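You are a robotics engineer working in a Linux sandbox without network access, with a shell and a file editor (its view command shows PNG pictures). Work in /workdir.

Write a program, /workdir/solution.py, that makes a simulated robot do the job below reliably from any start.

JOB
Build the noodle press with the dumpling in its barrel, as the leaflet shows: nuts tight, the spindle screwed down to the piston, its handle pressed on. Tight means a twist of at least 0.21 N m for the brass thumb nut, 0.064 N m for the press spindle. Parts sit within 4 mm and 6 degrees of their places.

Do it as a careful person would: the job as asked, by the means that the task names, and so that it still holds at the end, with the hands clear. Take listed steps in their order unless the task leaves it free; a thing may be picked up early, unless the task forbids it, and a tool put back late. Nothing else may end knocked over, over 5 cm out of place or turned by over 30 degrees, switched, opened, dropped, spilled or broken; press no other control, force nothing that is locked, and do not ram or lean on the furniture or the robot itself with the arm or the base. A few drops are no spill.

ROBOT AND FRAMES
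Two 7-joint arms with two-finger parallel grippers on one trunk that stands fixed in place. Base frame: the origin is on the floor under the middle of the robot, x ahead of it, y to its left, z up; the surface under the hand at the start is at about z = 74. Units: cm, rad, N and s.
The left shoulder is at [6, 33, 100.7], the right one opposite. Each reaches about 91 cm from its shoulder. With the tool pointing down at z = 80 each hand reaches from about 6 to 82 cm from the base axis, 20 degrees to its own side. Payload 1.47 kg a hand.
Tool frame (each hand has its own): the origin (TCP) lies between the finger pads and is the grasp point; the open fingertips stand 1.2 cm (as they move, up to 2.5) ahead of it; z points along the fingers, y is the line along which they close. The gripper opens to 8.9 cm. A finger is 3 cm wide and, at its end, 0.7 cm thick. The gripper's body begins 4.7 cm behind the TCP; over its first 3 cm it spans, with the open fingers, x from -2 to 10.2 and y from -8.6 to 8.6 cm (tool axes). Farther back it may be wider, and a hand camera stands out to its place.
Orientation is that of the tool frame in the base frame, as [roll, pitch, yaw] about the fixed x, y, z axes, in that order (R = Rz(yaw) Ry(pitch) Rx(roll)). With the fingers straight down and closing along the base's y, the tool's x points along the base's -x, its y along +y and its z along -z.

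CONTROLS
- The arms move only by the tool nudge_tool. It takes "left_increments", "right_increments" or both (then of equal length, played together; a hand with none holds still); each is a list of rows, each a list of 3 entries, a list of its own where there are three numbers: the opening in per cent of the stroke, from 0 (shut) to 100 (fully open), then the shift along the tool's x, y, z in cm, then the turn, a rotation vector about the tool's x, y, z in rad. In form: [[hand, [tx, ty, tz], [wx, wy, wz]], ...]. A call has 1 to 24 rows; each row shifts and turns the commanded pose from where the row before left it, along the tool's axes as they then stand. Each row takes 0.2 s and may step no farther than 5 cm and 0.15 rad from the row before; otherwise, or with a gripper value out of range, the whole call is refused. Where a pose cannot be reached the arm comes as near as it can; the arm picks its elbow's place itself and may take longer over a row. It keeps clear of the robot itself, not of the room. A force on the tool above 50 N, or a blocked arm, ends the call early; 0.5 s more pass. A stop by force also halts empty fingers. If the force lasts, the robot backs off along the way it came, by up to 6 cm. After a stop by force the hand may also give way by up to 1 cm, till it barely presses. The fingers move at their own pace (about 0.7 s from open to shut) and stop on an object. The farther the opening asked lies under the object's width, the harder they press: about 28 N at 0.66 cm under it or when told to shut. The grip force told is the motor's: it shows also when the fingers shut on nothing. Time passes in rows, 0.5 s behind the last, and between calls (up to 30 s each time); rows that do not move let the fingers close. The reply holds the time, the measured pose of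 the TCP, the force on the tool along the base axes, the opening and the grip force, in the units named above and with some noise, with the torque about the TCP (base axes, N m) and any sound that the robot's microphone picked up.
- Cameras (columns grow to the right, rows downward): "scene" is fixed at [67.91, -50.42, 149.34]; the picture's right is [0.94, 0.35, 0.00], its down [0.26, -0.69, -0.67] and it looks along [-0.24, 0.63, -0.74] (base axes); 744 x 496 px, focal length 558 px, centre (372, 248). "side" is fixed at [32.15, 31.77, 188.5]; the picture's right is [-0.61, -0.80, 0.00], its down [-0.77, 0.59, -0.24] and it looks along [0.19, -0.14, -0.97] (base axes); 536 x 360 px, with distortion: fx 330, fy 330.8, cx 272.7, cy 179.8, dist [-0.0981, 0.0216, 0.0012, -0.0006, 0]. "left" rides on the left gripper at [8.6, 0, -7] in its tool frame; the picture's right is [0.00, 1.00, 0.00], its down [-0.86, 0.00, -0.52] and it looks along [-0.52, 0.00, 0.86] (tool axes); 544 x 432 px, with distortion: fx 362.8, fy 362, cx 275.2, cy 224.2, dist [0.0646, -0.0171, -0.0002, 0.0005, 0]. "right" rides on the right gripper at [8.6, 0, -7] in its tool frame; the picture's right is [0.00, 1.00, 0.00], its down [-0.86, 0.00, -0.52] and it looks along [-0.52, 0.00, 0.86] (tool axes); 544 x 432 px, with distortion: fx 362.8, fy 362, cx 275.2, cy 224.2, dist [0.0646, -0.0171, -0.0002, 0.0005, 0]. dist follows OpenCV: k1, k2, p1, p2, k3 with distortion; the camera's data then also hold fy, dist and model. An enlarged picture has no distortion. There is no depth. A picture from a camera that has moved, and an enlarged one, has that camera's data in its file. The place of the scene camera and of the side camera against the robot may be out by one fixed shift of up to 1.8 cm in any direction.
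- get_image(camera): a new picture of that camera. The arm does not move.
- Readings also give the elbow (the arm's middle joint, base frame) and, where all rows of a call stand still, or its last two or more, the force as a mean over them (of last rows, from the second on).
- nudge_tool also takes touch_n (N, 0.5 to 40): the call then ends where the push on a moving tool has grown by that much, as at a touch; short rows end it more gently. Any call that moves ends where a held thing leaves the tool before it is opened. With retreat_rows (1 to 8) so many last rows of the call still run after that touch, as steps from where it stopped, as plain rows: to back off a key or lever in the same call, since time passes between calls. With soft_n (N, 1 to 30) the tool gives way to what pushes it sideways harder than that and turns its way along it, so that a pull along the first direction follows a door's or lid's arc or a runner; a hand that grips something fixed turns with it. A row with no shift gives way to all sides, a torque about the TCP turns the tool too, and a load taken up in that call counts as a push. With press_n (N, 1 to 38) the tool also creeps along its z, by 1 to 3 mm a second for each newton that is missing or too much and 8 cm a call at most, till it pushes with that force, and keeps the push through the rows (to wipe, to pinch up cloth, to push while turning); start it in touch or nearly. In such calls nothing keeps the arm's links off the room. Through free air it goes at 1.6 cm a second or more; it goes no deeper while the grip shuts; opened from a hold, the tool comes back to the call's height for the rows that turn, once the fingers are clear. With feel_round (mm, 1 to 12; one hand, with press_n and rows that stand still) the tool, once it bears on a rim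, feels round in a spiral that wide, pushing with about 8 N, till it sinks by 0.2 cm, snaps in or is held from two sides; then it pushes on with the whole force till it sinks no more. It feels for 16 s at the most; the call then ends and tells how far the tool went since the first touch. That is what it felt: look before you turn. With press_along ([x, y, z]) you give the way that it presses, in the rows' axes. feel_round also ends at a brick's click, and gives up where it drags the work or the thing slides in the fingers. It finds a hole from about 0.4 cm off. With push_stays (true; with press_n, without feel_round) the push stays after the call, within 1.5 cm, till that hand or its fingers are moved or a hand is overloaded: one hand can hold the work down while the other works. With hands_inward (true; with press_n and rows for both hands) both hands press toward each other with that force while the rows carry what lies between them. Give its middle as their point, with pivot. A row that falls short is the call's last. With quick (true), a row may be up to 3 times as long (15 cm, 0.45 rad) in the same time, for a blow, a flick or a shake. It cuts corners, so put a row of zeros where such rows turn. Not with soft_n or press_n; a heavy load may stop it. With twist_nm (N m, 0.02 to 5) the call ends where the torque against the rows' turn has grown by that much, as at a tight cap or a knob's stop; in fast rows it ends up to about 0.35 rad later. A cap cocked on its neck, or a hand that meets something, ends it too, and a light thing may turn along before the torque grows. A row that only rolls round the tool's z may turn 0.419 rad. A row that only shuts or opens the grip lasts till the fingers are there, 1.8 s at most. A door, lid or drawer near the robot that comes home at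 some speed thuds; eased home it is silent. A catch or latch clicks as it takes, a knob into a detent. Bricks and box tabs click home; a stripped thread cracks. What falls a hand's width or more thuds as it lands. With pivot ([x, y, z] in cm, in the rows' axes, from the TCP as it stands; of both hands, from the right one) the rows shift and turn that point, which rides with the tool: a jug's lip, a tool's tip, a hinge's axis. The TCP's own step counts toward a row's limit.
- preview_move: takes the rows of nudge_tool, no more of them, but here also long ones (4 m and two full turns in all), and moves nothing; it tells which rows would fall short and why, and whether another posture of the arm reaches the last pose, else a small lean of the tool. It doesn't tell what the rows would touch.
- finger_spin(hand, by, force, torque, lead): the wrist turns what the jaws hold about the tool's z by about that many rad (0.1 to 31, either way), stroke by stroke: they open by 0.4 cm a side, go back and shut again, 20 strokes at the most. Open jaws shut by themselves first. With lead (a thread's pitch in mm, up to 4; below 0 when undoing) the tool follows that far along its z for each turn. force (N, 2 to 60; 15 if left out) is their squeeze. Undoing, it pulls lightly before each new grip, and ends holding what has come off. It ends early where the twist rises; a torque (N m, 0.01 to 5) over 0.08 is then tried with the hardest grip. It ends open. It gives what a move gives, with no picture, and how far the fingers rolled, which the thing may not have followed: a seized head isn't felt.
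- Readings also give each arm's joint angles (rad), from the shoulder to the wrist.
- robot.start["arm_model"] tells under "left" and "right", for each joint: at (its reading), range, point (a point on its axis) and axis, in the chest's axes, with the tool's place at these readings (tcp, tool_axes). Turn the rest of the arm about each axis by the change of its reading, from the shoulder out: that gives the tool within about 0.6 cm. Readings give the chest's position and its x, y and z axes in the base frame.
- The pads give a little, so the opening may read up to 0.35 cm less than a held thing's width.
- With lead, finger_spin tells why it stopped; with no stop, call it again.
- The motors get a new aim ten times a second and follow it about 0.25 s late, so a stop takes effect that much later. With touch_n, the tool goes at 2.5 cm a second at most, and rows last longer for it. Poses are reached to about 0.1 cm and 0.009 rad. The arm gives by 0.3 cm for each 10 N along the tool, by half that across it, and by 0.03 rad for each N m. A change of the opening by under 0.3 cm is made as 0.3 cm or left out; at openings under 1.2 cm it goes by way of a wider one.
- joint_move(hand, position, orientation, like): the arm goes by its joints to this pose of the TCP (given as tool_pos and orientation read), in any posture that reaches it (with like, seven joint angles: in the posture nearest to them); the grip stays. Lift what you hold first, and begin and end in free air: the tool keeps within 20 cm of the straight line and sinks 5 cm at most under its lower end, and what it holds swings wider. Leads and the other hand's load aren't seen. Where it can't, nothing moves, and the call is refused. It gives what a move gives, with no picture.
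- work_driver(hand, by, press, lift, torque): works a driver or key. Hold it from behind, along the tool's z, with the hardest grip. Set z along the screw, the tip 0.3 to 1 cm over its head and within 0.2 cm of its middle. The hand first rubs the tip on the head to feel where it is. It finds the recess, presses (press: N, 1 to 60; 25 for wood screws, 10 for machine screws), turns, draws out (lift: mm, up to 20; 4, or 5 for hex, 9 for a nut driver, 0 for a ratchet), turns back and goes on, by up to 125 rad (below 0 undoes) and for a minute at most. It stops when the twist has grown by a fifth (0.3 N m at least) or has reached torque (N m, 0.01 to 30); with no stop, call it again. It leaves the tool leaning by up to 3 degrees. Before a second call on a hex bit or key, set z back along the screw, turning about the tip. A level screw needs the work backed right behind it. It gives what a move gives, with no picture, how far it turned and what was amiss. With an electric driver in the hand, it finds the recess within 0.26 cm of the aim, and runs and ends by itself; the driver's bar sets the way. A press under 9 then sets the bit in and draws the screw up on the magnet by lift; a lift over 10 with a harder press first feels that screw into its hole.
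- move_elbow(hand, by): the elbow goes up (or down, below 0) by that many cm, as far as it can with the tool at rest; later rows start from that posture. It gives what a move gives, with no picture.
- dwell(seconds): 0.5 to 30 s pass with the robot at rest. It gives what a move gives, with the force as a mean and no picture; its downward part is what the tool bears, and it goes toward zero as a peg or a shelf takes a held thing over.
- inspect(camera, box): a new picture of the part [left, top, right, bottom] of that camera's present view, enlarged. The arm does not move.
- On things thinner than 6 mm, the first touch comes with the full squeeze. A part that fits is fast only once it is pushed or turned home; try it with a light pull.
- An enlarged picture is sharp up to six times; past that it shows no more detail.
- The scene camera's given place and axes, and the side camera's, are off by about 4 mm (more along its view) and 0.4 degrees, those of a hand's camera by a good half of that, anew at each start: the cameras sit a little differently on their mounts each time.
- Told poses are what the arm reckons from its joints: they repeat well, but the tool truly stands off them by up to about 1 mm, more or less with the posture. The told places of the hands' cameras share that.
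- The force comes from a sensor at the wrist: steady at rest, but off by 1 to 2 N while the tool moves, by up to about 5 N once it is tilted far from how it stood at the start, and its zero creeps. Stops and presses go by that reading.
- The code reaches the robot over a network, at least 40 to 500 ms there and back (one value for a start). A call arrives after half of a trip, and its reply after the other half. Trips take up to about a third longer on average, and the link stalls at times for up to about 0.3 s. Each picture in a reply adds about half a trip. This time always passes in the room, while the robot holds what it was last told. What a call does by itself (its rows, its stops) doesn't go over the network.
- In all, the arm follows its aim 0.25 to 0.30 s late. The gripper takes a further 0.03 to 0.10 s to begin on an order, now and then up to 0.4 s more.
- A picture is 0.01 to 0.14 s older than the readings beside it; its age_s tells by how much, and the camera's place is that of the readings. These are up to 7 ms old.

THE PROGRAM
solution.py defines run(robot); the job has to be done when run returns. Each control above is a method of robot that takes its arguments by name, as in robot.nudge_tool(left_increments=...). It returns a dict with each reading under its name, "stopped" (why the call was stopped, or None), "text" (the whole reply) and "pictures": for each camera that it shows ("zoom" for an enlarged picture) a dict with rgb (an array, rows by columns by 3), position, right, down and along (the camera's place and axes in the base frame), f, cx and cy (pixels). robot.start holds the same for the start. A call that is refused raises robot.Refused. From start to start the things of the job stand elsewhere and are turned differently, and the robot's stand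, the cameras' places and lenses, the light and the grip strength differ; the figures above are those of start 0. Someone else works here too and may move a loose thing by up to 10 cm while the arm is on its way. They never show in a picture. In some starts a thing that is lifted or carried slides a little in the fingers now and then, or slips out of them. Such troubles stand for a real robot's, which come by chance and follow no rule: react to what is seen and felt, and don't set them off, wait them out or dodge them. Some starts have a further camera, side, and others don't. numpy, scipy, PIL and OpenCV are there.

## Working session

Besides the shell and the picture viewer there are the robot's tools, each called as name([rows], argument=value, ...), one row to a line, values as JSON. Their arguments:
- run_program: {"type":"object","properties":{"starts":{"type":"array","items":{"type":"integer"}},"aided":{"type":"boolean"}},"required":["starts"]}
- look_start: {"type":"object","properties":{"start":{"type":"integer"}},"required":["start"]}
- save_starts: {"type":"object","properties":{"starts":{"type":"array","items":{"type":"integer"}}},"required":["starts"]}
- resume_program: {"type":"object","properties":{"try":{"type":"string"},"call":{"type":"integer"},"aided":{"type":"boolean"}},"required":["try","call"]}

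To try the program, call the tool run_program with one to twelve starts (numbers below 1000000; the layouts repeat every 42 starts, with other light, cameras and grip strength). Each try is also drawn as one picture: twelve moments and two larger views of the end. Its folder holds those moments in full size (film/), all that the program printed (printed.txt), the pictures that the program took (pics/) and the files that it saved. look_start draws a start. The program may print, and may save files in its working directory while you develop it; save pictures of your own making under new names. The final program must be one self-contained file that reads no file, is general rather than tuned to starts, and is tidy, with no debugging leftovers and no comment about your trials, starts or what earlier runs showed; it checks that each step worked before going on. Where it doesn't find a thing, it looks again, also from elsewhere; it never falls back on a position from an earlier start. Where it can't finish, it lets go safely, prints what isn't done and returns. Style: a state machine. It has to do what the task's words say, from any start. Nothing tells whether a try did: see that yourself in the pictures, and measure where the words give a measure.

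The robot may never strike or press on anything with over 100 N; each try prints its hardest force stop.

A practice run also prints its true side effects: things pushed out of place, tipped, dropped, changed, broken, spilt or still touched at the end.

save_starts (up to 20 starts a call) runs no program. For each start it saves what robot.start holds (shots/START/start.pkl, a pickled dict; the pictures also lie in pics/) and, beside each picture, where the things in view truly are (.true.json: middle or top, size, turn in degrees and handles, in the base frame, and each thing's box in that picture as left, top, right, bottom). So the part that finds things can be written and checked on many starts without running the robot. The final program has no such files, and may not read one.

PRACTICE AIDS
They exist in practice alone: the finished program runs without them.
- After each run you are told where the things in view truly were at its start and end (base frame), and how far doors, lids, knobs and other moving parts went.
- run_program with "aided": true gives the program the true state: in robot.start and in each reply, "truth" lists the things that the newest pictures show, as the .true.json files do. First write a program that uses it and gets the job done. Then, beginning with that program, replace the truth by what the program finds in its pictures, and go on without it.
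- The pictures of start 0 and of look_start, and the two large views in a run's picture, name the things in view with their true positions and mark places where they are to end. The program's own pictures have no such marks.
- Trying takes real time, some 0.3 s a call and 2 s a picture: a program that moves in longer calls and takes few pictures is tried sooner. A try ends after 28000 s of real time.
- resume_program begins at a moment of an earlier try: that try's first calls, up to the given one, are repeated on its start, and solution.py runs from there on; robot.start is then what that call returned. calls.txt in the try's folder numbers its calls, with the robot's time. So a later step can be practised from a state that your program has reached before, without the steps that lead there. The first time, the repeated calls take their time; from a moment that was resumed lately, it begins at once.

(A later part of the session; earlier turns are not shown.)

View /tmp/o1.png

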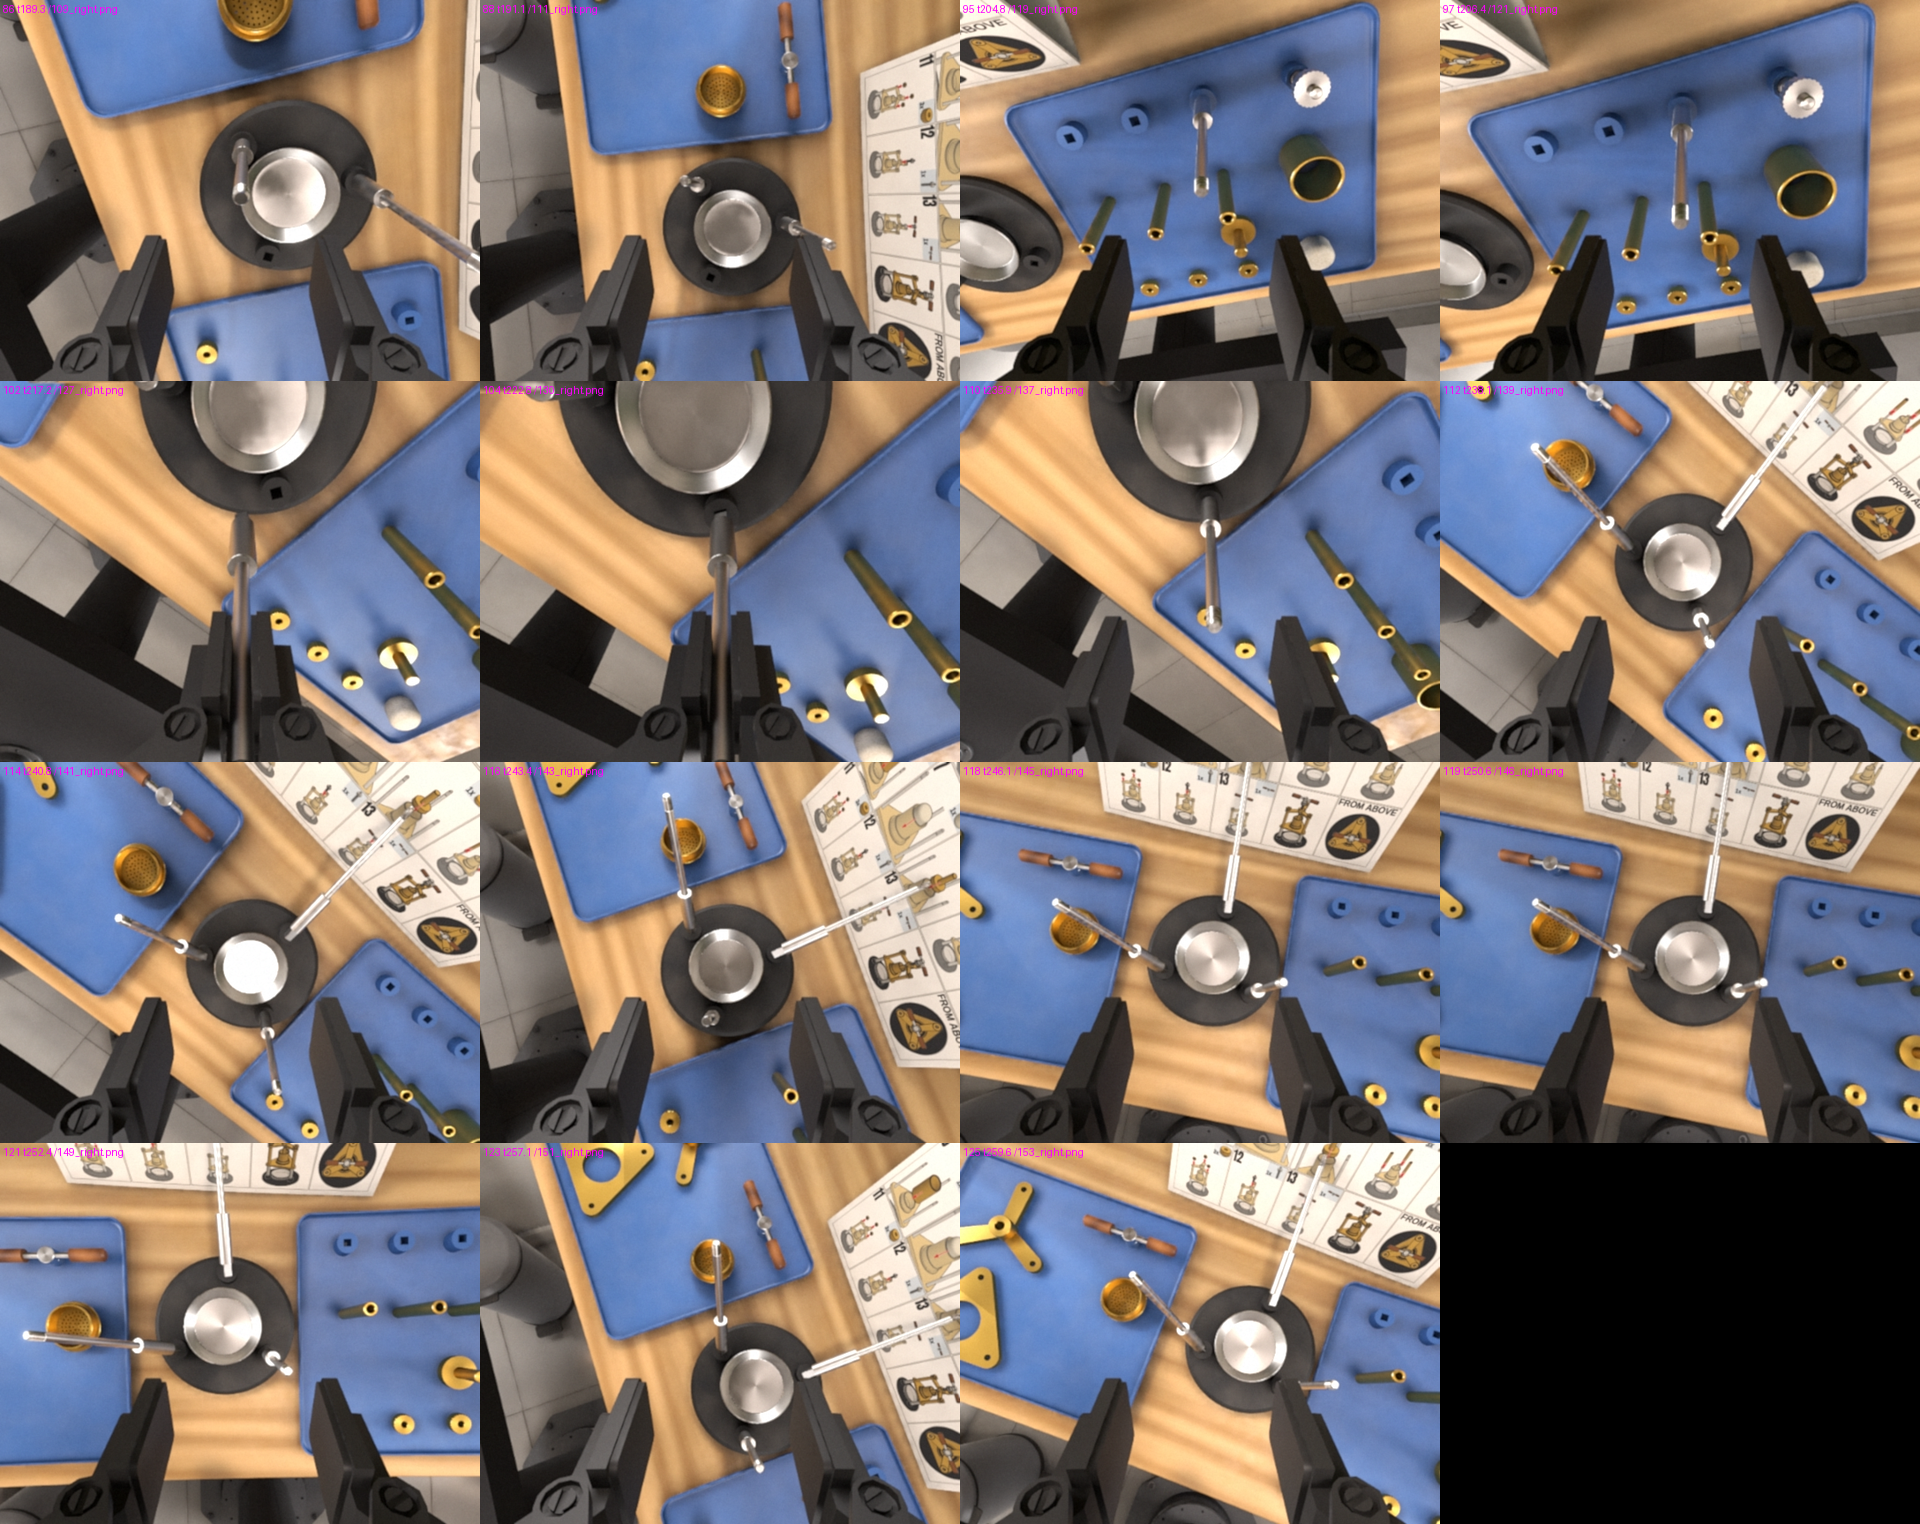

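View /tmp/o2.png

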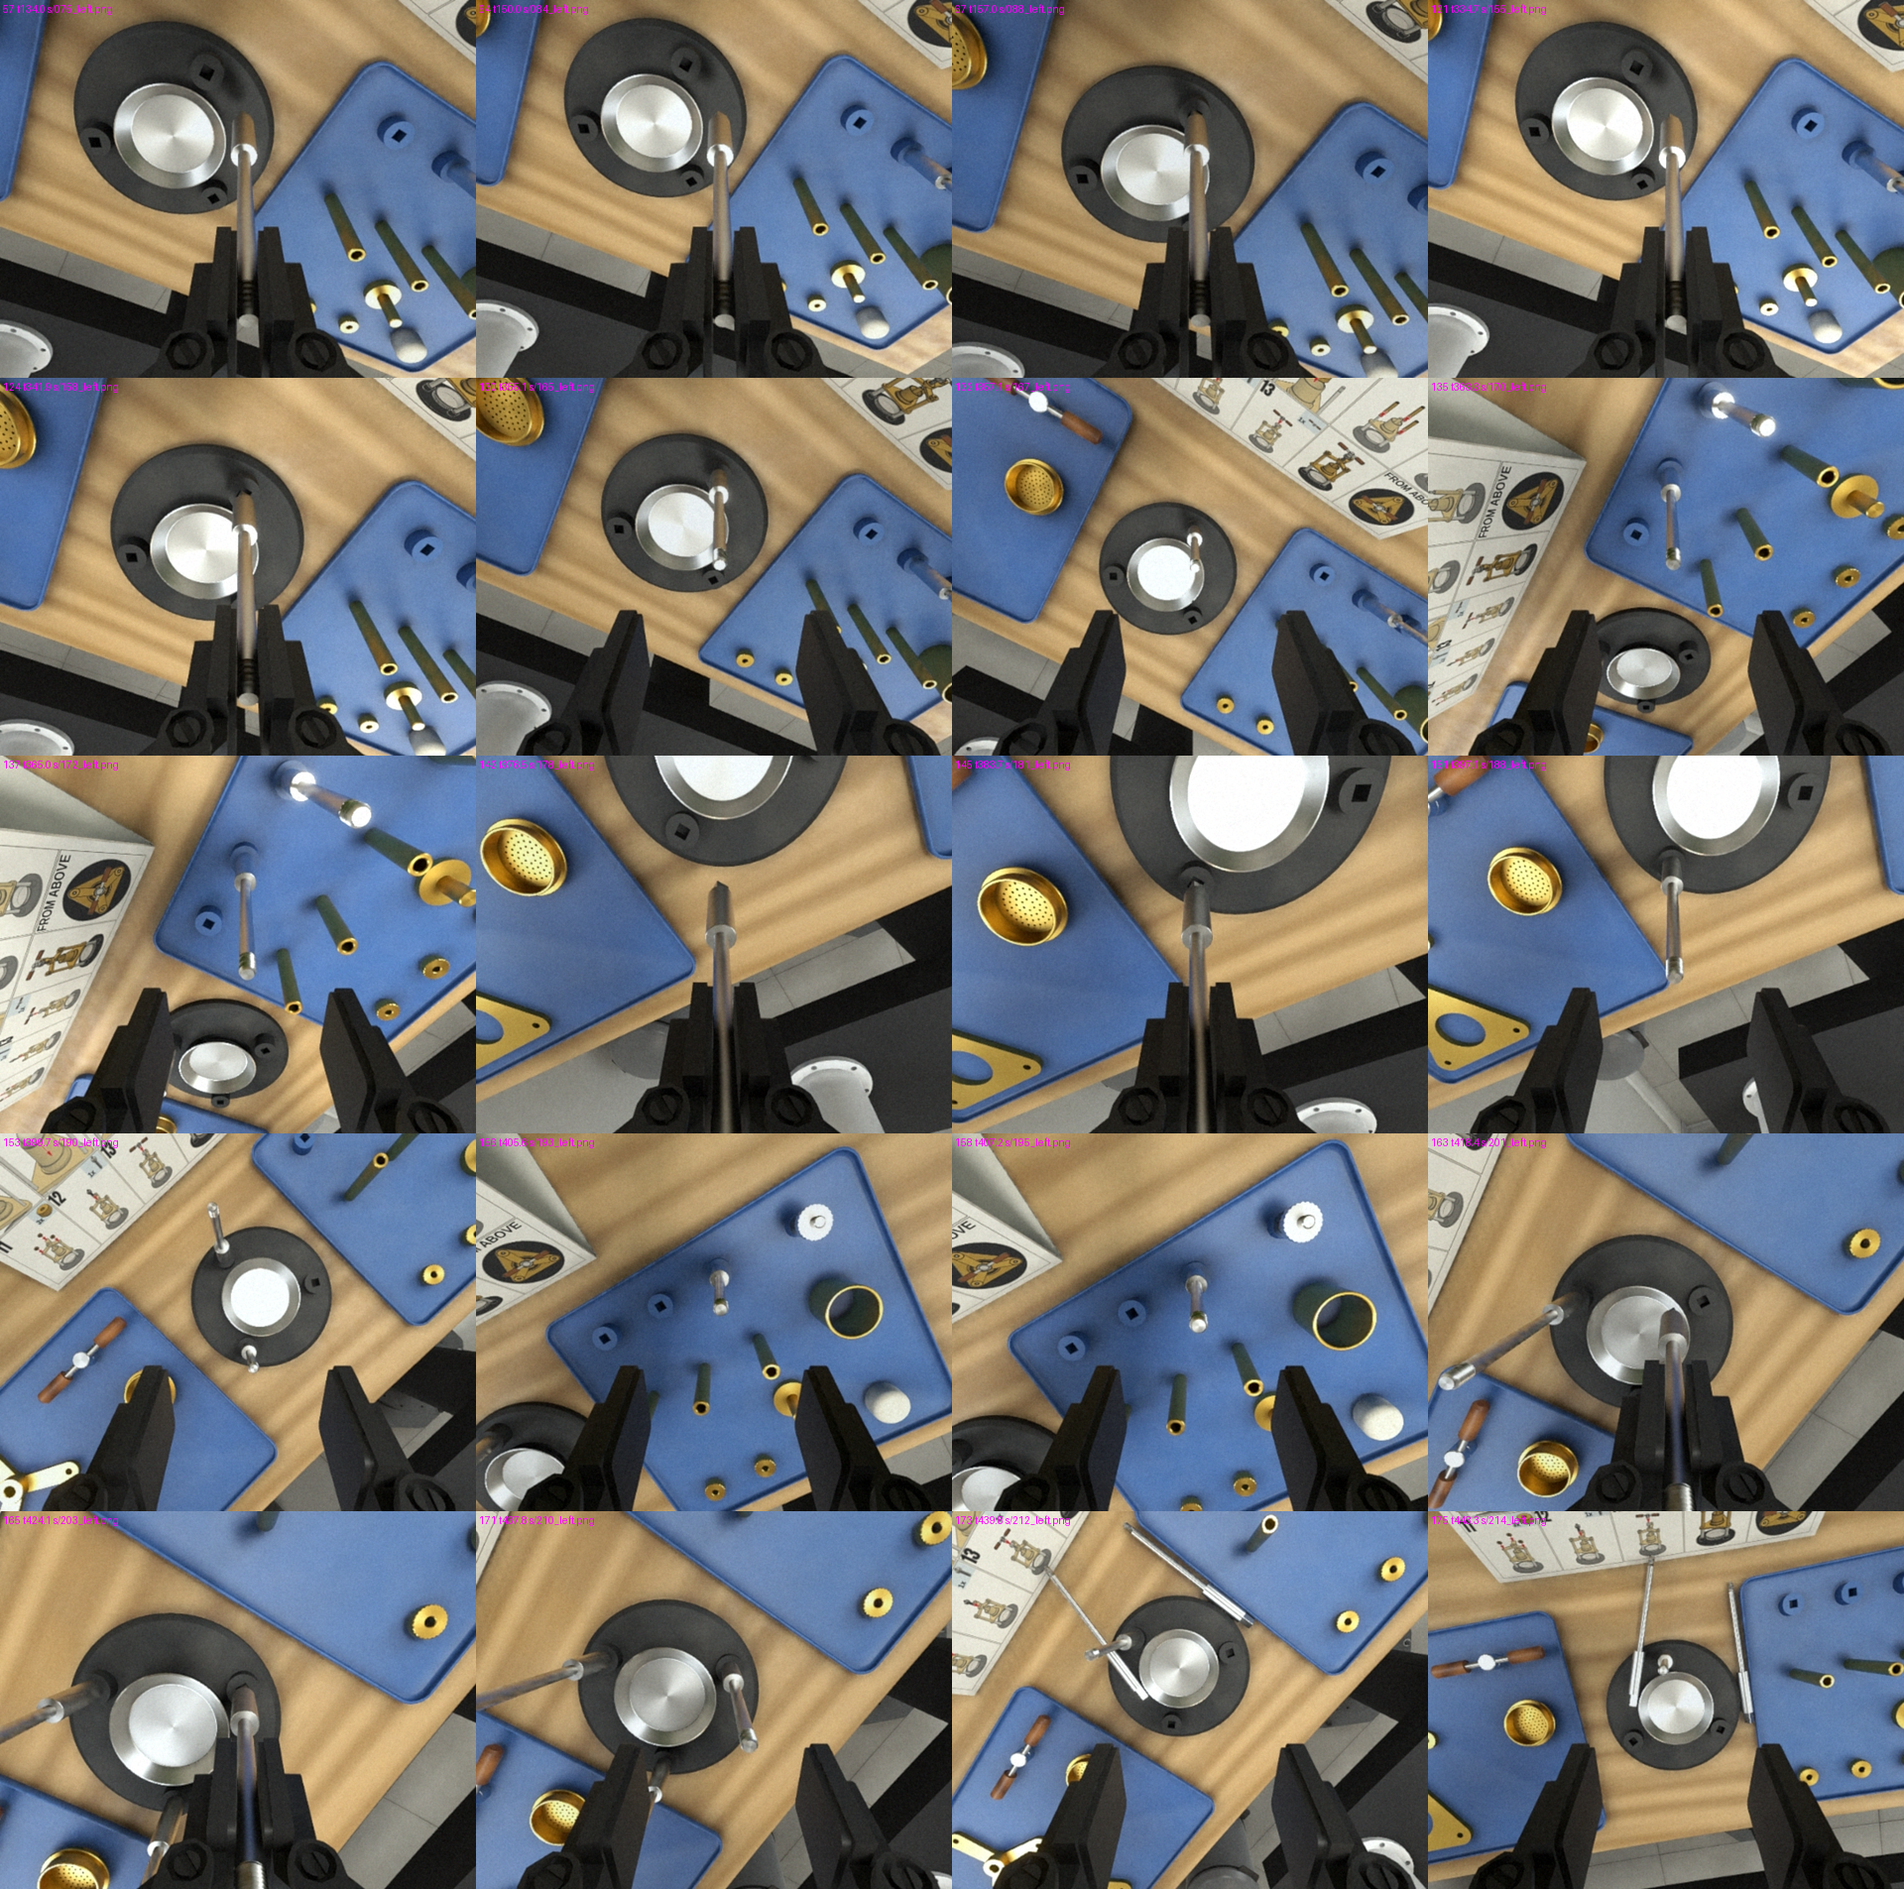

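```bash
cd /workdir; python3 tools/legs.py 03? 04? 05? 06? 2>&1 | tail -50; for f in x6 x7 x8 x10 x11; do echo "=========== $f"; cat dev/$f.py; done; cat dev/steady.py
```

```text
214 releases
047_start85 3 right lean 0 facing 345->165     [ 0.3 -0.4  2.9] [-0.05 -0.01  0.  ] 0.06 1.0 0.64 False
052_start102 2 left lean 30 facing 300->300     [ 0.1 -0.6  3.7] [0.04 0.02 0.03] 0.76 4.9 0.52 True
053_start113 2 right lean 15 facing 315->315    [-1.3 -0.5  3.6] [-0.03  0.18  0.01] 0.07 0.6 0.68 False
053_start114 2 left lean 0 facing 300->210      [0.7 0.3 4.2] [ 0.06 -0.08  0.01] 0.10 -0.9 0.71 False
055_start124 2 right lean 0 facing 60->330      [-0.4  1.3  3. ] [-0.01  0.04  0.02] 0.09 0.7 0.57 True
055_start124 4 right lean 0 facing 0->180       [0.5 0.2 2.2] [ 0.08 -0.1   0.02] 0.30 0.8 0.57 False
057_start133 2 left lean 15 facing 285->195     [-0.3 -1.   3.9] [-0.08 -0.05  0.02] 1.51 1.6 0.4 False
057_start135 3 right lean 0 facing 0->180       [ 0.1 -0.3  3. ] [0.   0.   0.03] 0.03 -0.0 0.69 True
057_start139 2 left lean 15 facing 300->300     [0.1 0.2 3.4] [0.12 0.08 0.09] 1.17 -4.5 0.31 False
057_start139 3 left lean 0 facing 0->270        [0.  0.7 2.8] [ 0.02 -0.05 -0.01] 0.02 -0.1 0.62 True
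063_start146 2 left lean 15 facing 285->195     [0.7 0.6 2.5] [-0.05 -0.07  0.  ] 0.01 -0.1 0.63 True
063_start149 2 right lean 30 facing 315->315    [0.3 0.5 2.6] [0.02 0.09 0.02] 1.13 -2.0 0.38 False
1 73 0
2 70 6
3 68 2
=========== x6
def hand_points(tool, width):
    """Points all through a hand."""
    cube = np.array(list(itertools.product(*[np.linspace(0, 1, 4)] * 3)))
    return tool(np.concatenate([low + cube * (high - low) for low, high in hand_boxes(width)]))


def plan_steadying(arm, scene, busy):
    foot, points, best = scene.press[0], scene.obstacles(*scene.press[:2]), (-math.inf, None)
    spots = [foot.pose(polar(7.7, k * THIRD + rad(angle), 1.4)) for k in range(3) for angle in (40, 60, 80)]
    options = [(spot, tool_axes(arm.azimuth(spot) + rad(turn), rad(lean)))
               for spot, turn, lean in itertools.product(spots, range(-100, 101, 25), (20, 35, 50))]
    tools = [Pose(spot - R @ [-1.5, 0, fingertip(0)], R) for spot, R in options]
    dish = scene.press[1].skin
    for tool, slack in zip(tools, np.minimum(arm.slack(tools), arm.slack([tool + 5 * UP for tool in tools]))):
        if slack > 0 and clearance(dish, tool, 0) > 0.6:
            gap = min(clearance(points, tool + rise * UP, 0) for rise in (0, 5))
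            apart = norm(hand_points(tool, 0)[::3, None] - busy[::3], axis=-1).min()
            worth = min(apart, 12) + 2 * gap + 3 * min(slack, 0.5)
            if gap > 1.5 and apart > 4 and worth > best[0]:
                best = (worth, tool, gap, apart, slack)
    return best


def experiment(job):
    import json
    arm, step, link, scene = job.arm, job.step, job.link, job.scene
    other = job.arms[arm is job.arms[0]]
    rng = np.random.default_rng(int(link.reply['clock'] * 1000))
    out = open('exp.txt', 'w')
    def truth():
        T = link.reply.get('truth', [])
        f = [t for t in T if t['name'].endswith('foot')]
        if not f: return None
        f = f[0]; near = [t for t in T if t['name'].split()[-1] in ('dish', 'leg')]
        near.sort(key=lambda t: t['name'])
        return [round(link.reply['clock'], 1)] + [[*t['centre'], t['yaw'], t['tilt']] for t in [f] + near] + [other.reading('ft_force')]
    def fpose(T): return upright([*T[1][:2], 74], rad(T[1][3]))
    link.call('get_image', camera='scene'); T0 = truth(); print('T0', T0)
    F0, seat0 = fpose(T0), arm.pose
    tip0 = arm.load.pose.p.copy()
    busy = np.r_[hand_points(arm.pose, 3), hand_points(arm.pose @ Pose(-step.back * UP), 6)]
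    best = plan_steadying(other, scene, busy)
    if best[1] is None: print('no pose'); return
    tool = best[1]; print('steady', other.hand, tool.p, best[2:])
    ob = scene.obstacles
    scene.obstacles = lambda *but: np.r_[ob(*but), busy]
    other.grip(0)
    other.move(*route(other, tool + 3 * UP, scene))
    print('touch', other.creep(-4 * UP, 5, 0.12), other.pose.p - tool.p, truth())
    other.nudge([(STILL, STILL)] * 14, press_n=22, press_along=(-UP @ other.pose.R).tolist(), push_stays=True)
    print('pressed', other.pose.p - tool.p, other.reading('ft_force'), arm.reading('ft_force'), arm.reading('ft_torque'), truth())
    arm.load = None
    try:
      for k in range(70):
        rec = dict(k=k, lean=job.plan.take.lean)
        if k:
            T = truth()
            if not T or len(T) < 7: link.call('get_image', camera='scene'); T = truth()
            if len(T) < 7 or max(t[4] for t in T[3:6]) > 3 or T[1][4] > 0: print('bad', T); break
            M = fpose(T) @ F0.inverse(); seat = M @ seat0; tip = M(tip0); near = seat @ Pose(-step.back * UP)
            arm.follow([*arm.between(arm.pose, near), *arm.between(near, seat, 2.5), seat, seat])
            arm.grip(0)
            if arm.width < 0.5: break
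            seat = arm.pose
            d = np.r_[rng.normal(0, 0.04, 2), 0]; r = rng.normal(0, [0.009, 0.009, 0.02]); rec['d'], rec['r'] = d.round(2).tolist(), (r * 57.3).round(1).tolist()
            goal = Pose(tip + d, rot(r)) @ Pose(-tip) @ seat
            arm.follow([seat + 0.9 * UP, goal + 0.9 * UP, goal + 0.3 * UP]); rec['stop'] = arm.creep(-1.0 * UP, 6, 0.1)
            rec['dz'] = round(arm.pose.p[2] - seat.p[2], 2)
        rec['f'], rec['t'] = arm.reading('ft_force'), arm.reading('ft_torque')
        S = [truth()]
        arm.asked = 6
        rec['cut'] = arm.follow([arm.pose, arm.pose, *arm.between(arm.pose, arm.pose @ Pose(-step.back * UP), 2.5)]); S.append(truth())
        for _ in range(12):
            if S[-1] and S[-2] and S[-1][1:-1] == S[-2][1:-1]: break
            link.call('dwell', seconds=0.5); S.append(truth())
        rec['S'] = S
        print(json.dumps(rec), file=out, flush=True)
    except Trouble as e: print(e)
    print('cycles', k, 'clock', link.reply['clock'])
=========== x7

def experiment(job):
    arm, step, link = job.arm, job.step, job.link
    def truth():
        T = link.reply.get('truth', [])
        f = [t for t in T if t['name'].endswith('foot')]
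        if not f: return None
        f = f[0]; near = [t for t in T if t['name'].split()[-1] in ('leg',) and np.hypot(*(np.array(t['centre']) - f['centre'])[:2]) < 10]
        return [[*t['centre'], t['yaw'], t['tilt']] for t in [f] + near]
    seat = arm.pose; axis = upright(arm.load.pose.p)
    def turned(a, dz): return axis @ upright(dz * UP, a) @ axis.inverse() @ seat
    out = open('exp.txt', 'w')
    def show(tag):
        print(tag, 'yaw', round(rotvec(arm.pose.R @ seat.R.T)[2], 3), 'tip', (arm.load.pose.p - axis.p).round(2), 'f', arm.reading('ft_force'), 't', arm.reading('ft_torque'), truth(), file=out, flush=True)
    show('start')
    for dz in (-0.2,):
        for a in [0, .02, .04, .06, .08, .10, .12, .10, .08, .06, .04, .02, 0, -.02, -.04, -.06, -.08, -.10, -.12, -.09, -.06, -.03, 0]:
            g = turned(a, dz); arm.follow([g, g, g]); show(f'{a} {dz}')
    for d in [0.1, 0.2, 0.3, 0.4, 0.5, 0.3, 0.1, 0, -0.1, -0.2, -0.3, -0.4, -0.5]:
        g = seat + [d, 0, 0.3]; arm.follow([g, g, g]); show(f'x {d}')
=========== x8

def experiment(job):
    import json
    arm, step, link = job.arm, job.step, job.link
    rng = np.random.default_rng(int(link.reply['clock'] * 1000))
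    out = open('exp.txt', 'w')
    def truth():
        T = link.reply.get('truth', [])
        f = [t for t in T if t['name'].endswith('foot')]
        if not f: return None
        f = f[0]; near = [t for t in T if t['name'].split()[-1] in ('dish', 'leg') and np.hypot(*(np.array(t['centre']) - f['centre'])[:2]) < 10]
        near.sort(key=lambda t: t['name'])
        return [round(link.reply['clock'], 1)] + [[*t['centre'], t['yaw'], t['tilt']] for t in [f] + near]
    def fpose(T): return upright([*T[1][:2], 74], rad(T[1][3]))
    link.call('get_image', camera='scene'); T0 = truth()
    F0, seat0 = fpose(T0), arm.pose
    tip0 = tip = arm.load.pose.p.copy(); arm.load = None
    try:
      for k in range(97):
        v = k % 4; rec = dict(k=k, v=v, lean=job.plan.take.lean)
        if k:
            T = truth()
            if not T or len(T) < 4: link.call('get_image', camera='scene'); T = truth()
            if len(T) < 4 or T[3][4] > 3 or T[1][4] > 0: break
            M = fpose(T) @ F0.inverse(); seat = M @ seat0; tip = M(tip0); near = seat @ Pose(-step.back * UP)
            arm.follow([*arm.between(arm.pose, near), *arm.between(near, seat, 2.5), seat, seat])
            arm.grip(0)
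            if arm.width < 0.5: break
            seat = arm.pose
            d = np.r_[rng.normal(0, 0.05, 2), 0]; r = rng.normal(0, [0.005, 0.005, 0.02]); rec['d'], rec['r'] = d.round(2).tolist(), (r * 57.3).round(1).tolist()
            goal = Pose(tip + d, rot(r)) @ Pose(-tip) @ seat
            arm.follow([seat + 0.9 * UP, goal + 0.9 * UP, goal + 0.3 * UP]); rec['stop'] = arm.creep(-1.0 * UP, 4, 0.1)
            rec['dz'] = round(arm.pose.p[2] - seat.p[2], 2)
        rec['f0'], rec['t0'], rec['T0'] = arm.reading('ft_force'), arm.reading('ft_torque'), truth()
        here, axis = arm.pose, upright(tip)
        def turned(a, dz): return axis @ upright(dz * UP, a) @ axis.inverse() @ here
        if v == 0: way = [turned(0, -0.2), turned(0.1, -0.2), turned(0.1, -0.2), turned(0.055, -0.2)]
        if v == 1: way = [turned(0.1, 0), turned(0.1, 0), turned(0.055, 0)]
        if v == 2: way = [turned(0.1, -0.1), turned(0.1, -0.1)]
        if v == 3: way = [turned(0, -0.3), turned(0, -0.6)]
        arm.follow(way + way[-1:] * 2)
        rec['f'], rec['t'] = arm.reading('ft_force'), arm.reading('ft_torque')
        S = [truth()]
        arm.asked = 5.5
        arm.follow([arm.pose, arm.pose, *arm.between(arm.pose, arm.pose @ Pose(-step.back * UP), 2.5)]); S.append(truth())
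        for _ in range(12):
            if S[-1] and S[-2] and S[-1][1:3] == S[-2][1:3]: break
            link.call('dwell', seconds=0.5); S.append(truth())
        rec['S'] = S
        print(json.dumps(rec), file=out, flush=True)
    except Trouble as e: print(e)
    print('cycles', k, 'clock', link.reply['clock'])
=========== x10

def experiment(job):
    import json
    arm, step, link = job.arm, job.step, job.link
    rng = np.random.default_rng(int(link.reply['clock'] * 1000))
    out = open('exp.txt', 'w')
    def truth():
        T = link.reply.get('truth', [])
        f = [t for t in T if t['name'].endswith('foot')]
        if not f: return None
        f = f[0]; near = [t for t in T if t['name'].split()[-1] in ('dish', 'leg')]
        near.sort(key=lambda t: t['name'])
        return [round(link.reply['clock'], 1)] + [[*t['centre'], t['yaw'], t['tilt']] for t in [f] + near] + [arm.reading('ft_force') + arm.reading('ft_torque') + [arm.width, link.reply['stopped']]]
    def fpose(T): return upright([*T[1][:2], 74], rad(T[1][3]))
    def moved(a, b): return a and b and (np.abs(np.array(a[1][:2]) - b[1][:2]).max() > 0.15 or abs(a[1][3] - b[1][3]) > 1)
    link.call('get_image', camera='scene'); T0 = truth()
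    F0, seat0 = fpose(T0), arm.pose
    tip0 = tip = arm.load.pose.p.copy(); arm.load = None
    try:
      for k in range(75):
        v = k % 2; rec = dict(k=k, v=v, lean=job.plan.take.lean)
        if k:
            T = truth()
            if not T or len(T) < 7: link.call('get_image', camera='scene'); T = truth()
            if len(T) < 7 or max(t[4] for t in T[3:6]) > 3 or T[1][4] > 0: print('bad', T); break
            M = fpose(T) @ F0.inverse(); seat = M @ seat0; tip = M(tip0); near = seat @ Pose(-step.back * UP)
            arm.follow([*arm.between(arm.pose, near), *arm.between(near, seat, 2.5), seat, seat])
            arm.grip(0)
            if arm.width < 0.5: print('empty'); break
            seat = arm.pose
            d = np.r_[rng.normal(0, 0.04, 2), 0]; r = rng.normal(0, [0.005, 0.005, 0.02]); rec['d'], rec['r'] = d.round(2).tolist(), (r * 57.3).round(1).tolist()
            goal = Pose(tip + d, rot(r)) @ Pose(-tip) @ seat
            arm.follow([seat + 0.9 * UP, goal + 0.9 * UP, goal + 0.3 * UP]); rec['stop'] = arm.creep(-1.4 * UP, 10, 0.12)
        S, tags = [truth()], 's'
        for again in range(3):
            arm.grip(1.25); S.append(truth()); tags += 'c'
            if v and moved(S[-2], S[-1]):
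                arm.grip(0); S.append(truth()); tags += 'G'
                for _ in range(5):
                    link.call('dwell', seconds=0.5); S.append(truth()); tags += 'g'
                    if not moved(S[-2], S[-1]): break
            else: break
        for _ in range(6):
            link.call('dwell', seconds=0.5); S.append(truth()); tags += 'd'
            if not moved(S[-2], S[-1]): break
        arm.asked = 5.5
        arm.follow([arm.pose, arm.pose, *arm.between(arm.pose, arm.pose @ Pose(-step.back * UP), 2.5)]); S.append(truth()); tags += 'o'
        for _ in range(12):
            if not moved(S[-2], S[-1]): break
            link.call('dwell', seconds=0.5); S.append(truth()); tags += 'w'
        rec['S'], rec['tags'] = S, tags
        print(json.dumps(rec), file=out, flush=True)
    except Trouble as e: print(e)
    print('cycles', k, 'clock', link.reply['clock'])
=========== x11

def experiment(job):
    arm, step, link = job.arm, job.step, job.link
    rng = np.random.default_rng(int(link.reply['clock'] * 1000))
    def truth():
        link.call('get_image', camera='scene')
        T = link.reply.get('truth', [])
        f = [t for t in T if t['name'].endswith('foot')]
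        l = [t for t in T if t['name'].endswith('leg') and norm(np.array(t['centre']) - job.part.middle) < 4]
        return f[0] if f else None, l[0] if l else None
    job.free_peg0 = job.free_peg
    try:
        for k in range(7):
            yaw = rng.choice([-1, 1]) * [0.12, 0.3, 0.7, 0.0, 0.15, 0.5, 0.0][k]; off = polar([0.2, 0.1, 0.1, 0.45, 0.35, 0.15, 0.5][k], rng.uniform(0, 7))
            good = arm.hold
            arm.load.pose = Pose(arm.load.pose.p + off, rot(yaw * UP) @ arm.load.pose.R); arm.take(arm.load)
            n, t = _D['n'], link.reply['clock']; _log(f'EXP {k} yaw {yaw:.2f} off {off} call {n}')
            try: job.seat(); ok = 'ok'
            except Trouble as e: ok = str(e)
            f, l = truth()
            print(k, f"yaw {yaw:.2f} off {norm(off):.2f} {ok} calls {n}+{_D['n'] - n} t {link.reply['clock'] - t:.0f} gap {job.gap():.2f} foot", f and (f['centre'][:2], f['yaw']), 'leg', l and (l['centre'], l['yaw'], l['tilt']), flush=True)
            if ok != 'ok':
                arm.move(arm.pose + 1.5 * UP); arm.hold = good; continue
            arm.load.pose = Pose(job.scene.place(step).p, rot((job.scene.place(step).yaw - (job.plan.put.facing - job.plan.take.facing) * -1) * UP)); arm.take(arm.load)
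            arm.move(arm.pose + 2.8 * UP, step=0.8)
            f, l = truth(); print('     lifted', l and (l['centre'], l['yaw'], l['tilt']), 'lean', job.plan.take.lean, 'turn', round(arm.turn(arm.pose), 2))
    except Trouble as e: print(e)
def hand_points(tool, width):
    """Points all through a hand."""
    cube = np.array(list(itertools.product(*[np.linspace(0, 1, 4)] * 3)))
    return tool(np.concatenate([low + cube * (high - low) for low, high in hand_boxes(width)]))


def plan_steadying(arm, scene, busy):
    foot, points, best = scene.press[0], scene.obstacles(*scene.press[:2]), (-math.inf, None)
    spots = [foot.pose(polar(7.7, k * THIRD + rad(angle), 1.4)) for k in range(3) for angle in (40, 60, 80)]
    options = [(spot, tool_axes(arm.azimuth(spot) + rad(turn), rad(lean)))
               for spot, turn, lean in itertools.product(spots, range(-100, 101, 25), (20, 35, 50))]
    tools = [Pose(spot - R @ [-1.5, 0, fingertip(0)], R) for spot, R in options]
    dish = scene.press[1].skin
    for tool, slack in zip(tools, np.minimum(arm.slack(tools), arm.slack([tool + 5 * UP for tool in tools]))):
        if slack > 0 and clearance(dish, tool, 0) > 0.6:
            gap = min(clearance(points, tool + rise * UP, 0) for rise in (0, 5))
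            apart = norm(hand_points(tool, 0)[::3, None] - busy[::3], axis=-1).min()
            worth = min(apart, 12) + 2 * gap + 3 * min(slack, 0.5)
            if gap > 1.5 and apart > 4 and worth > best[0]:
                best = (worth, tool, gap, apart, slack)
    return best
```

```bash
cd /workdir; ls runs/*/exp.txt | while read f; do echo "$f $(wc -l < $f)"; done | tr '\n' ';'; echo; cat tools/ex45.py tools/ex46.py tools/ex47.py | head -90; for f in x1 x2 x3 x4 x9 x12; do echo "=========== $f"; head -50 dev/$f.py | cut -c1-220; done | head -120
```

```text
runs/033_start0/exp.txt 42;runs/033_start1/exp.txt 42;runs/033_start10/exp.txt 42;runs/033_start11/exp.txt 42;runs/033_start13/exp.txt 42;runs/033_start2/exp.txt 4;runs/033_start3/exp.txt 42;runs/033_start5/exp.txt 42;runs/033_start6/exp.txt 39;runs/033_start7/exp.txt 42;runs/033_start8/exp.txt 42;runs/033_start9/exp.txt 42;runs/034_start10/exp.txt 85;runs/034_start16/exp.txt 7;runs/034_start17/exp.txt 85;runs/034_start18/exp.txt 85;runs/034_start19/exp.txt 8;runs/034_start20/exp.txt 85;runs/034_start21/exp.txt 85;runs/034_start22/exp.txt 48;runs/034_start23/exp.txt 85;runs/034_start24/exp.txt 71;runs/034_start26/exp.txt 85;runs/034_start7/exp.txt 85;runs/042_start27/exp.txt 0;runs/042_start28/exp.txt 0;runs/042_start30/exp.txt 0;runs/042_start33/exp.txt 0;runs/042_start34/exp.txt 0;runs/042_start39/exp.txt 0;runs/043_start27/exp.txt 10;runs/043_start28/exp.txt 6;runs/043_start30/exp.txt 4;runs/043_start34/exp.txt 11;runs/043_start39/exp.txt 14;runs/044_start27/exp.txt 37;runs/044_start28/exp.txt 37;runs/045_start10/exp.txt 97;runs/045_start17/exp.txt 49;runs/045_start18/exp.txt 97;runs/045_start20/exp.txt 97;runs/045_start23/exp.txt 72;runs/045_start26/exp.txt 30;runs/045_start27/exp.txt 87;runs/045_start33/exp.txt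 78;runs/045_start7/exp.txt 84;runs/058_start120/exp.txt 12;runs/058_start121/exp.txt 1;runs/058_start122/exp.txt 15;runs/058_start123/exp.txt 19;runs/058_start132/exp.txt 14;runs/058_start134/exp.txt 13;runs/058_start136/exp.txt 9;runs/058_start137/exp.txt 8;runs/058_start138/exp.txt 6;runs/058_start140/exp.txt 25;runs/058_start142/exp.txt 8;
import json,glob,sys,numpy as np
from collections import defaultdict
st=defaultdict(lambda:[0,0,0,0])
for f in sorted(glob.glob(f'/workdir/runs/{sys.argv[1]}_*/exp.txt')):
    R=[json.loads(l) for l in open(f)]
    for r in R:
        S=[s for s in r['S'] if s]
        if len(S)<2: continue
        a=S[0]; path=sum(np.hypot(*(np.array(x[1][:2])-y[1][:2])) for x,y in zip(S,S[1:])); d=np.hypot(*(np.array(S[-1][1][:2])-a[1][:2]))
        v=r['v']; st[v][0]+=1; st[v][1]+=d>0.12; st[v][2]+=d>0.5; st[v][3]+=len(S)>4
        if d>0.25: print(f.split('/')[-2],r['k'],'v',v,'lean',r.get('lean'),f'd {d:.1f} n {len(S)}','f',r.get('f'),'t',r.get('t'),'legs',[[round((x[3]-a[1][3]+15)%30-15),x[4]] for x in a[3:]],'->',[[round((x[3]-S[-1][1][3]+15)%30-15),x[4]] for x in S[-1][3:]])
print(dict(st))
import json,glob,sys,numpy as np
X=[]
for run in ('033','034','045'):
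  for f in sorted(glob.glob(f'/workdir/runs/{run}_*/exp.txt')):
    R=[json.loads(l) for l in open(f)]
    if not R: continue
    tm=np.median([r['t'] for r in R],0); fm=np.median([r['f'] for r in R],0)
    for r in R:
        S=[s for s in r['S'] if s and len(s)>3]
        if len(S)<2: continue
        a=S[0]; d=np.hypot(*(np.array(S[-1][1][:2])-a[1][:2])); rot=abs(S[-1][1][3]-a[1][3])
        ev=d>0.15 or rot>1 or S[-1][3][4]>2
        X.append((int(run),r['v'],ev,r.get('lean'),np.hypot(*(r['t']-tm)[:2]),np.hypot(*(r['f']-fm)[:2]),r['f'][2],a[3][4],(a[3][3]-a[1][3]+15)%30-15,abs((r['t']-tm)[2]),a[3][2],int(f.split('start')[1].split('/')[0]),(S[-1][3][3]-S[-1][1][3]+15)%30-15, (a[3][3]-a[1][3]+45)%360//90, a[1][3]))
X=np.array(X,float); ev=X[:,2]; print(len(X),ev.sum())
def show(name,x,edges):
    print(name.ljust(8),' '.join(f'[{a:g},{b:g}) {int(ev[m].sum())}/{m.sum()}={100*ev[m].mean():.1f}%' for a,b in zip(edges,edges[1:]) if (m:=(x>=a)&(x<b)).any()))
show('lean',X[:,3],[0,1,16,31,50]); show('|t|',X[:,4],[0,.03,.06,.1,.15,.2,2]); show('|f|',X[:,5],[0,.3,.6,1,1.5,9]); show('fz',X[:,6],[-9,-1,0,1,3,6,50])
show('tilt',X[:,7],[0,1,2,9]); show('yaw',X[:,8],[-9,-2,-1,0,1,2,3,9]); show('tz',X[:,9],[0,.015,.03,.05,1]); show('z',X[:,10],[85,85.45,85.55,85.65,87]); show('yawend',X[:,12],[-9,-2,-1,0,1,2,3,9]); show('quad',X[:,13],[0,1,2,3,4]); show('footyaw',X[:,14],np.arange(-96,-84))
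show('start',X[:,11],np.arange(41))
XX=X
for run in (33,34,45):
  for v in range(4):
    X=XX[(XX[:,0]==run)&(XX[:,1]==v)]; ev=X[:,2]; show(f'{run} v{v}',X[:,8],[-9,-1,0,1,2,9])
print('quiet releases: yaw before -> after')
X=XX[XX[:,2]==0]
for y in range(-2,4): print(y,[int(((X[:,8]==y)&(X[:,12]==z)).sum()) for z in range(-3,4)])
import json,glob,sys,numpy as np
from collections import Counter
C=Counter()
for run in ('033','034','045'):
  for f in sorted(glob.glob(f'/workdir/runs/{run}_*/exp.txt')):
    for l in open(f):
        r=json.loads(l); S=[s for s in r['S'] if s and len(s)>3]
        if len(S)<2: continue
        a=S[0]
        def ch(x,y,i): return np.abs(np.array(x[i][:2])-y[i][:2]).max()>0.15 or abs(x[i][3]-y[i][3])>1
        foot=[ch(x,y,1) for x,y in zip(S,S[1:])]; dish=[ch(x,y,2) for x,y in zip(S,S[1:])]
        C[run,r['v'],'n']+=1; C[run,r['v'],'foot']+=any(foot); C[run,r['v'],'any']+=any(foot) or any(dish)
        if run=='033' and (any(foot) or any(dish)): print(r['v'],[round(s[0]-a[0],1) for s in S[1:]],''.join('F' if p else 'd' if q else '.' for p,q in zip(foot,dish)),'leg end',S[-1][3][2],S[-1][3][4])
for run in ('033','034','045'): print(run,[(v,C[run,v,'n'],C[run,v,'foot'],C[run,v,'any']) for v in range(4)])
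=========== x1

def experiment(job):
    import json
    arm, step, link = job.arm, job.step, job.link
    rng = np.random.default_rng(int(link.reply['clock'] * 1000))
    out = open('exp.txt', 'w')
    def truth():
        T = link.reply.get('truth', [])
        f = [t for t in T if t['name'].endswith('foot')]
        if not f: return None
        f = f[0]; near = [t for t in T if t['name'].split()[-1] in ('dish', 'leg') and np.hypot(*(np.array(t['centre']) - f['centre'])[:2]) < 10]
        near.sort(key=lambda t: t['name'])
        return [round(link.reply['clock'], 1)] + [[*t['centre'], t['yaw'], t['tilt']] for t in [f] + near]
    def fpose(T): return upright([*T[1][:2], 74], rad(T[1][3]))
    link.call('get_image', camera='scene'); T0 = truth()
    F0, seat0 = fpose(T0), arm.pose
    tip0 = arm.load.pose.p.copy(); arm.load = None
    for k in range(42):
        v = k % 4; rec = dict(k=k, v=v, lean=job.plan.take.lean)
        if k:
            link.call('get_image', camera='scene'); T = truth()
            if len(T) < 4 or T[3][4] > 3: break
            M = fpose(T) @ F0.inverse(); seat = M @ seat0; tip = M(tip0)
            arm.follow([seat @ Pose(-step.back * UP), *arm.between(seat @ Pose(-step.back * UP), seat, 2.0)])
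            arm.grip(0)
            if arm.width < 0.5: break
            d = np.r_[rng.normal(0, 0.04, 2), 0]; r = rng.normal(0, [0.004, 0.004, 0.015]); rec['d'], rec['r'] = d.round(2).tolist(), (r * 57.3).round(1).tolist()
            goal = Pose(tip + d, rot(r)) @ Pose(-tip) @ seat
            arm.follow([seat + 0.9 * UP, goal + 0.9 * UP, goal + 0.4 * UP])
            arm.creep(-1.2 * UP, 4 if v == 1 else 14, 0.1)
            if v == 2: arm.follow([arm.pose + 0.2 * UP])
        rec['f'], rec['t'], rec['dz'] = arm.reading('ft_force'), arm.reading('ft_torque'), round(arm.pose.p[2] - seat0.p[2], 2)
        S = [truth()]
        if v == 3:
            arm.grip(1.25); S.append(truth()); link.call('dwell', seconds=0.5)
        arm.grip(3.0); S.append(truth())
        arm.follow(arm.between(arm.pose, arm.pose @ Pose(-step.back * UP), 1.5)); S.append(truth())
        for _ in range(12):
            link.call('dwell', seconds=0.5); S.append(truth())
            if S[-1] and S[-2] and S[-1][1:] == S[-2][1:]: break
        rec['S'] = S
        print(json.dumps(rec), file=out, flush=True)
    print('cycles', k, 'clock', link.reply['clock'])
=========== x2

def experiment(job):
    import json
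    arm, step, link = job.arm, job.step, job.link
    rng = np.random.default_rng(int(link.reply['clock'] * 1000))
    out = open('exp.txt', 'w')
    def truth():
        T = link.reply.get('truth', [])
        f = [t for t in T if t['name'].endswith('foot')]
        if not f: return None
        f = f[0]; near = [t for t in T if t['name'].split()[-1] in ('dish', 'leg') and np.hypot(*(np.array(t['centre']) - f['centre'])[:2]) < 10]
        near.sort(key=lambda t: t['name'])
        return [round(link.reply['clock'], 1)] + [[*t['centre'], t['yaw'], t['tilt']] for t in [f] + near]
    def fpose(T): return upright([*T[1][:2], 74], rad(T[1][3]))
    link.call('get_image', camera='scene'); T0 = truth()
    F0, seat0 = fpose(T0), arm.pose
    tip0 = arm.load.pose.p.copy(); arm.load = None
    try:
      for k in range(85):
        v = k % 4; rec = dict(k=k, v=v, lean=job.plan.take.lean)
        if k:
            T = truth()
            if not T or len(T) < 4: link.call('get_image', camera='scene'); T = truth()
            if len(T) < 4 or T[3][4] > 3 or T[1][4] > 0: break
            M = fpose(T) @ F0.inverse(); seat = M @ seat0; tip = M(tip0); near = seat @ Pose(-step.back * UP)
            arm.follow([*arm.between(arm.pose, near), *arm.between(near, seat, 2.5)])
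            arm.follow([seat])
            arm.grip(0)
            if arm.width < 0.5: break
            seat = arm.pose
            d = np.r_[rng.normal(0, 0.05, 2), 0]; r = rng.normal(0, [0.005, 0.005, 0.02]); rec['d'], rec['r'] = d.round(2).tolist(), (r * 57.3).round(1).tolist()
            goal = Pose(tip + d, rot(r)) @ Pose(-tip) @ seat
            way = [seat + 0.9 * UP, goal + 0.9 * UP]
            if v in (0, 3):
                arm.follow(way + [goal + 0.3 * UP]); rec['stop'] = arm.creep(-(1.7 if v == 3 else 1.0) * UP, 14 if v == 3 else 4, 0.1)
            else:
                h = 0.1 if v == 1 else 0.4
                arm.follow(way + [goal + (0.9 + h) / 2 * UP, goal + h * UP])
            rec['dz'] = round(arm.pose.p[2] - seat.p[2], 2)
        rec['f'], rec['t'] = arm.reading('ft_force'), arm.reading('ft_torque')
        S = [truth()]
        arm.asked = 4.5
        arm.follow([arm.pose, *arm.between(arm.pose, arm.pose @ Pose(-step.back * UP), 2.5)]); S.append(truth())
        for _ in range(12):
            if S[-1] and S[-2] and S[-1][1:3] == S[-2][1:3]: break
            link.call('dwell', seconds=0.5); S.append(truth())
        rec['S'] = S
        print(json.dumps(rec), file=out, flush=True)
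    except Trouble as e: print(e)
    print('cycles', k, 'clock', link.reply['clock'])
=========== x3
def experiment(job):
    del _G['experiment']
    _D['n'] = 1000
    scene, part = job.scene, job.part
    job.arm.load = None; job.arm.asked = job.arm.width
    part.pose = scene.place(job.step); scene.loose.remove(part); scene.press.append(part)
    job.run(State.CHECK)
    print('left', len(job.todo))
=========== x4
_iip = Job.is_in_place
def _once(self, body, views):
    r = _iip(self, body, views); print('verdict', r); Job.is_in_place = _iip
    return False
Job.is_in_place = _once
=========== x9

def experiment(job):
    arm = job.arm
    job.come_in(job.plan.take)
    def show(tag): print(tag, 'clock', job.link.reply['clock'], 'w', arm.width, 'g', arm.reading('gripper_force'), 'f', arm.reading('ft_force'), job.link.reply['stopped'])
    for name, seq in [('C', (4.6, 4.3, 4.0, 3.7)), ('C2', (4.6, 4.3, 4.0, 3.7)), ('B', (4.4, 3.72)), ('B2', (4.4, 3.72)), ('D', (4.1, 3.72)), ('D2', (4.05, 3.65)), ('A', (3.72,)), ('A2', (3.72,)), ('A3', (3.72,))]:
        for w in seq:
            arm.grip(w); show(f'{name} {w}')
        arm.call('dwell', seconds=0.5); show('   rest')
```

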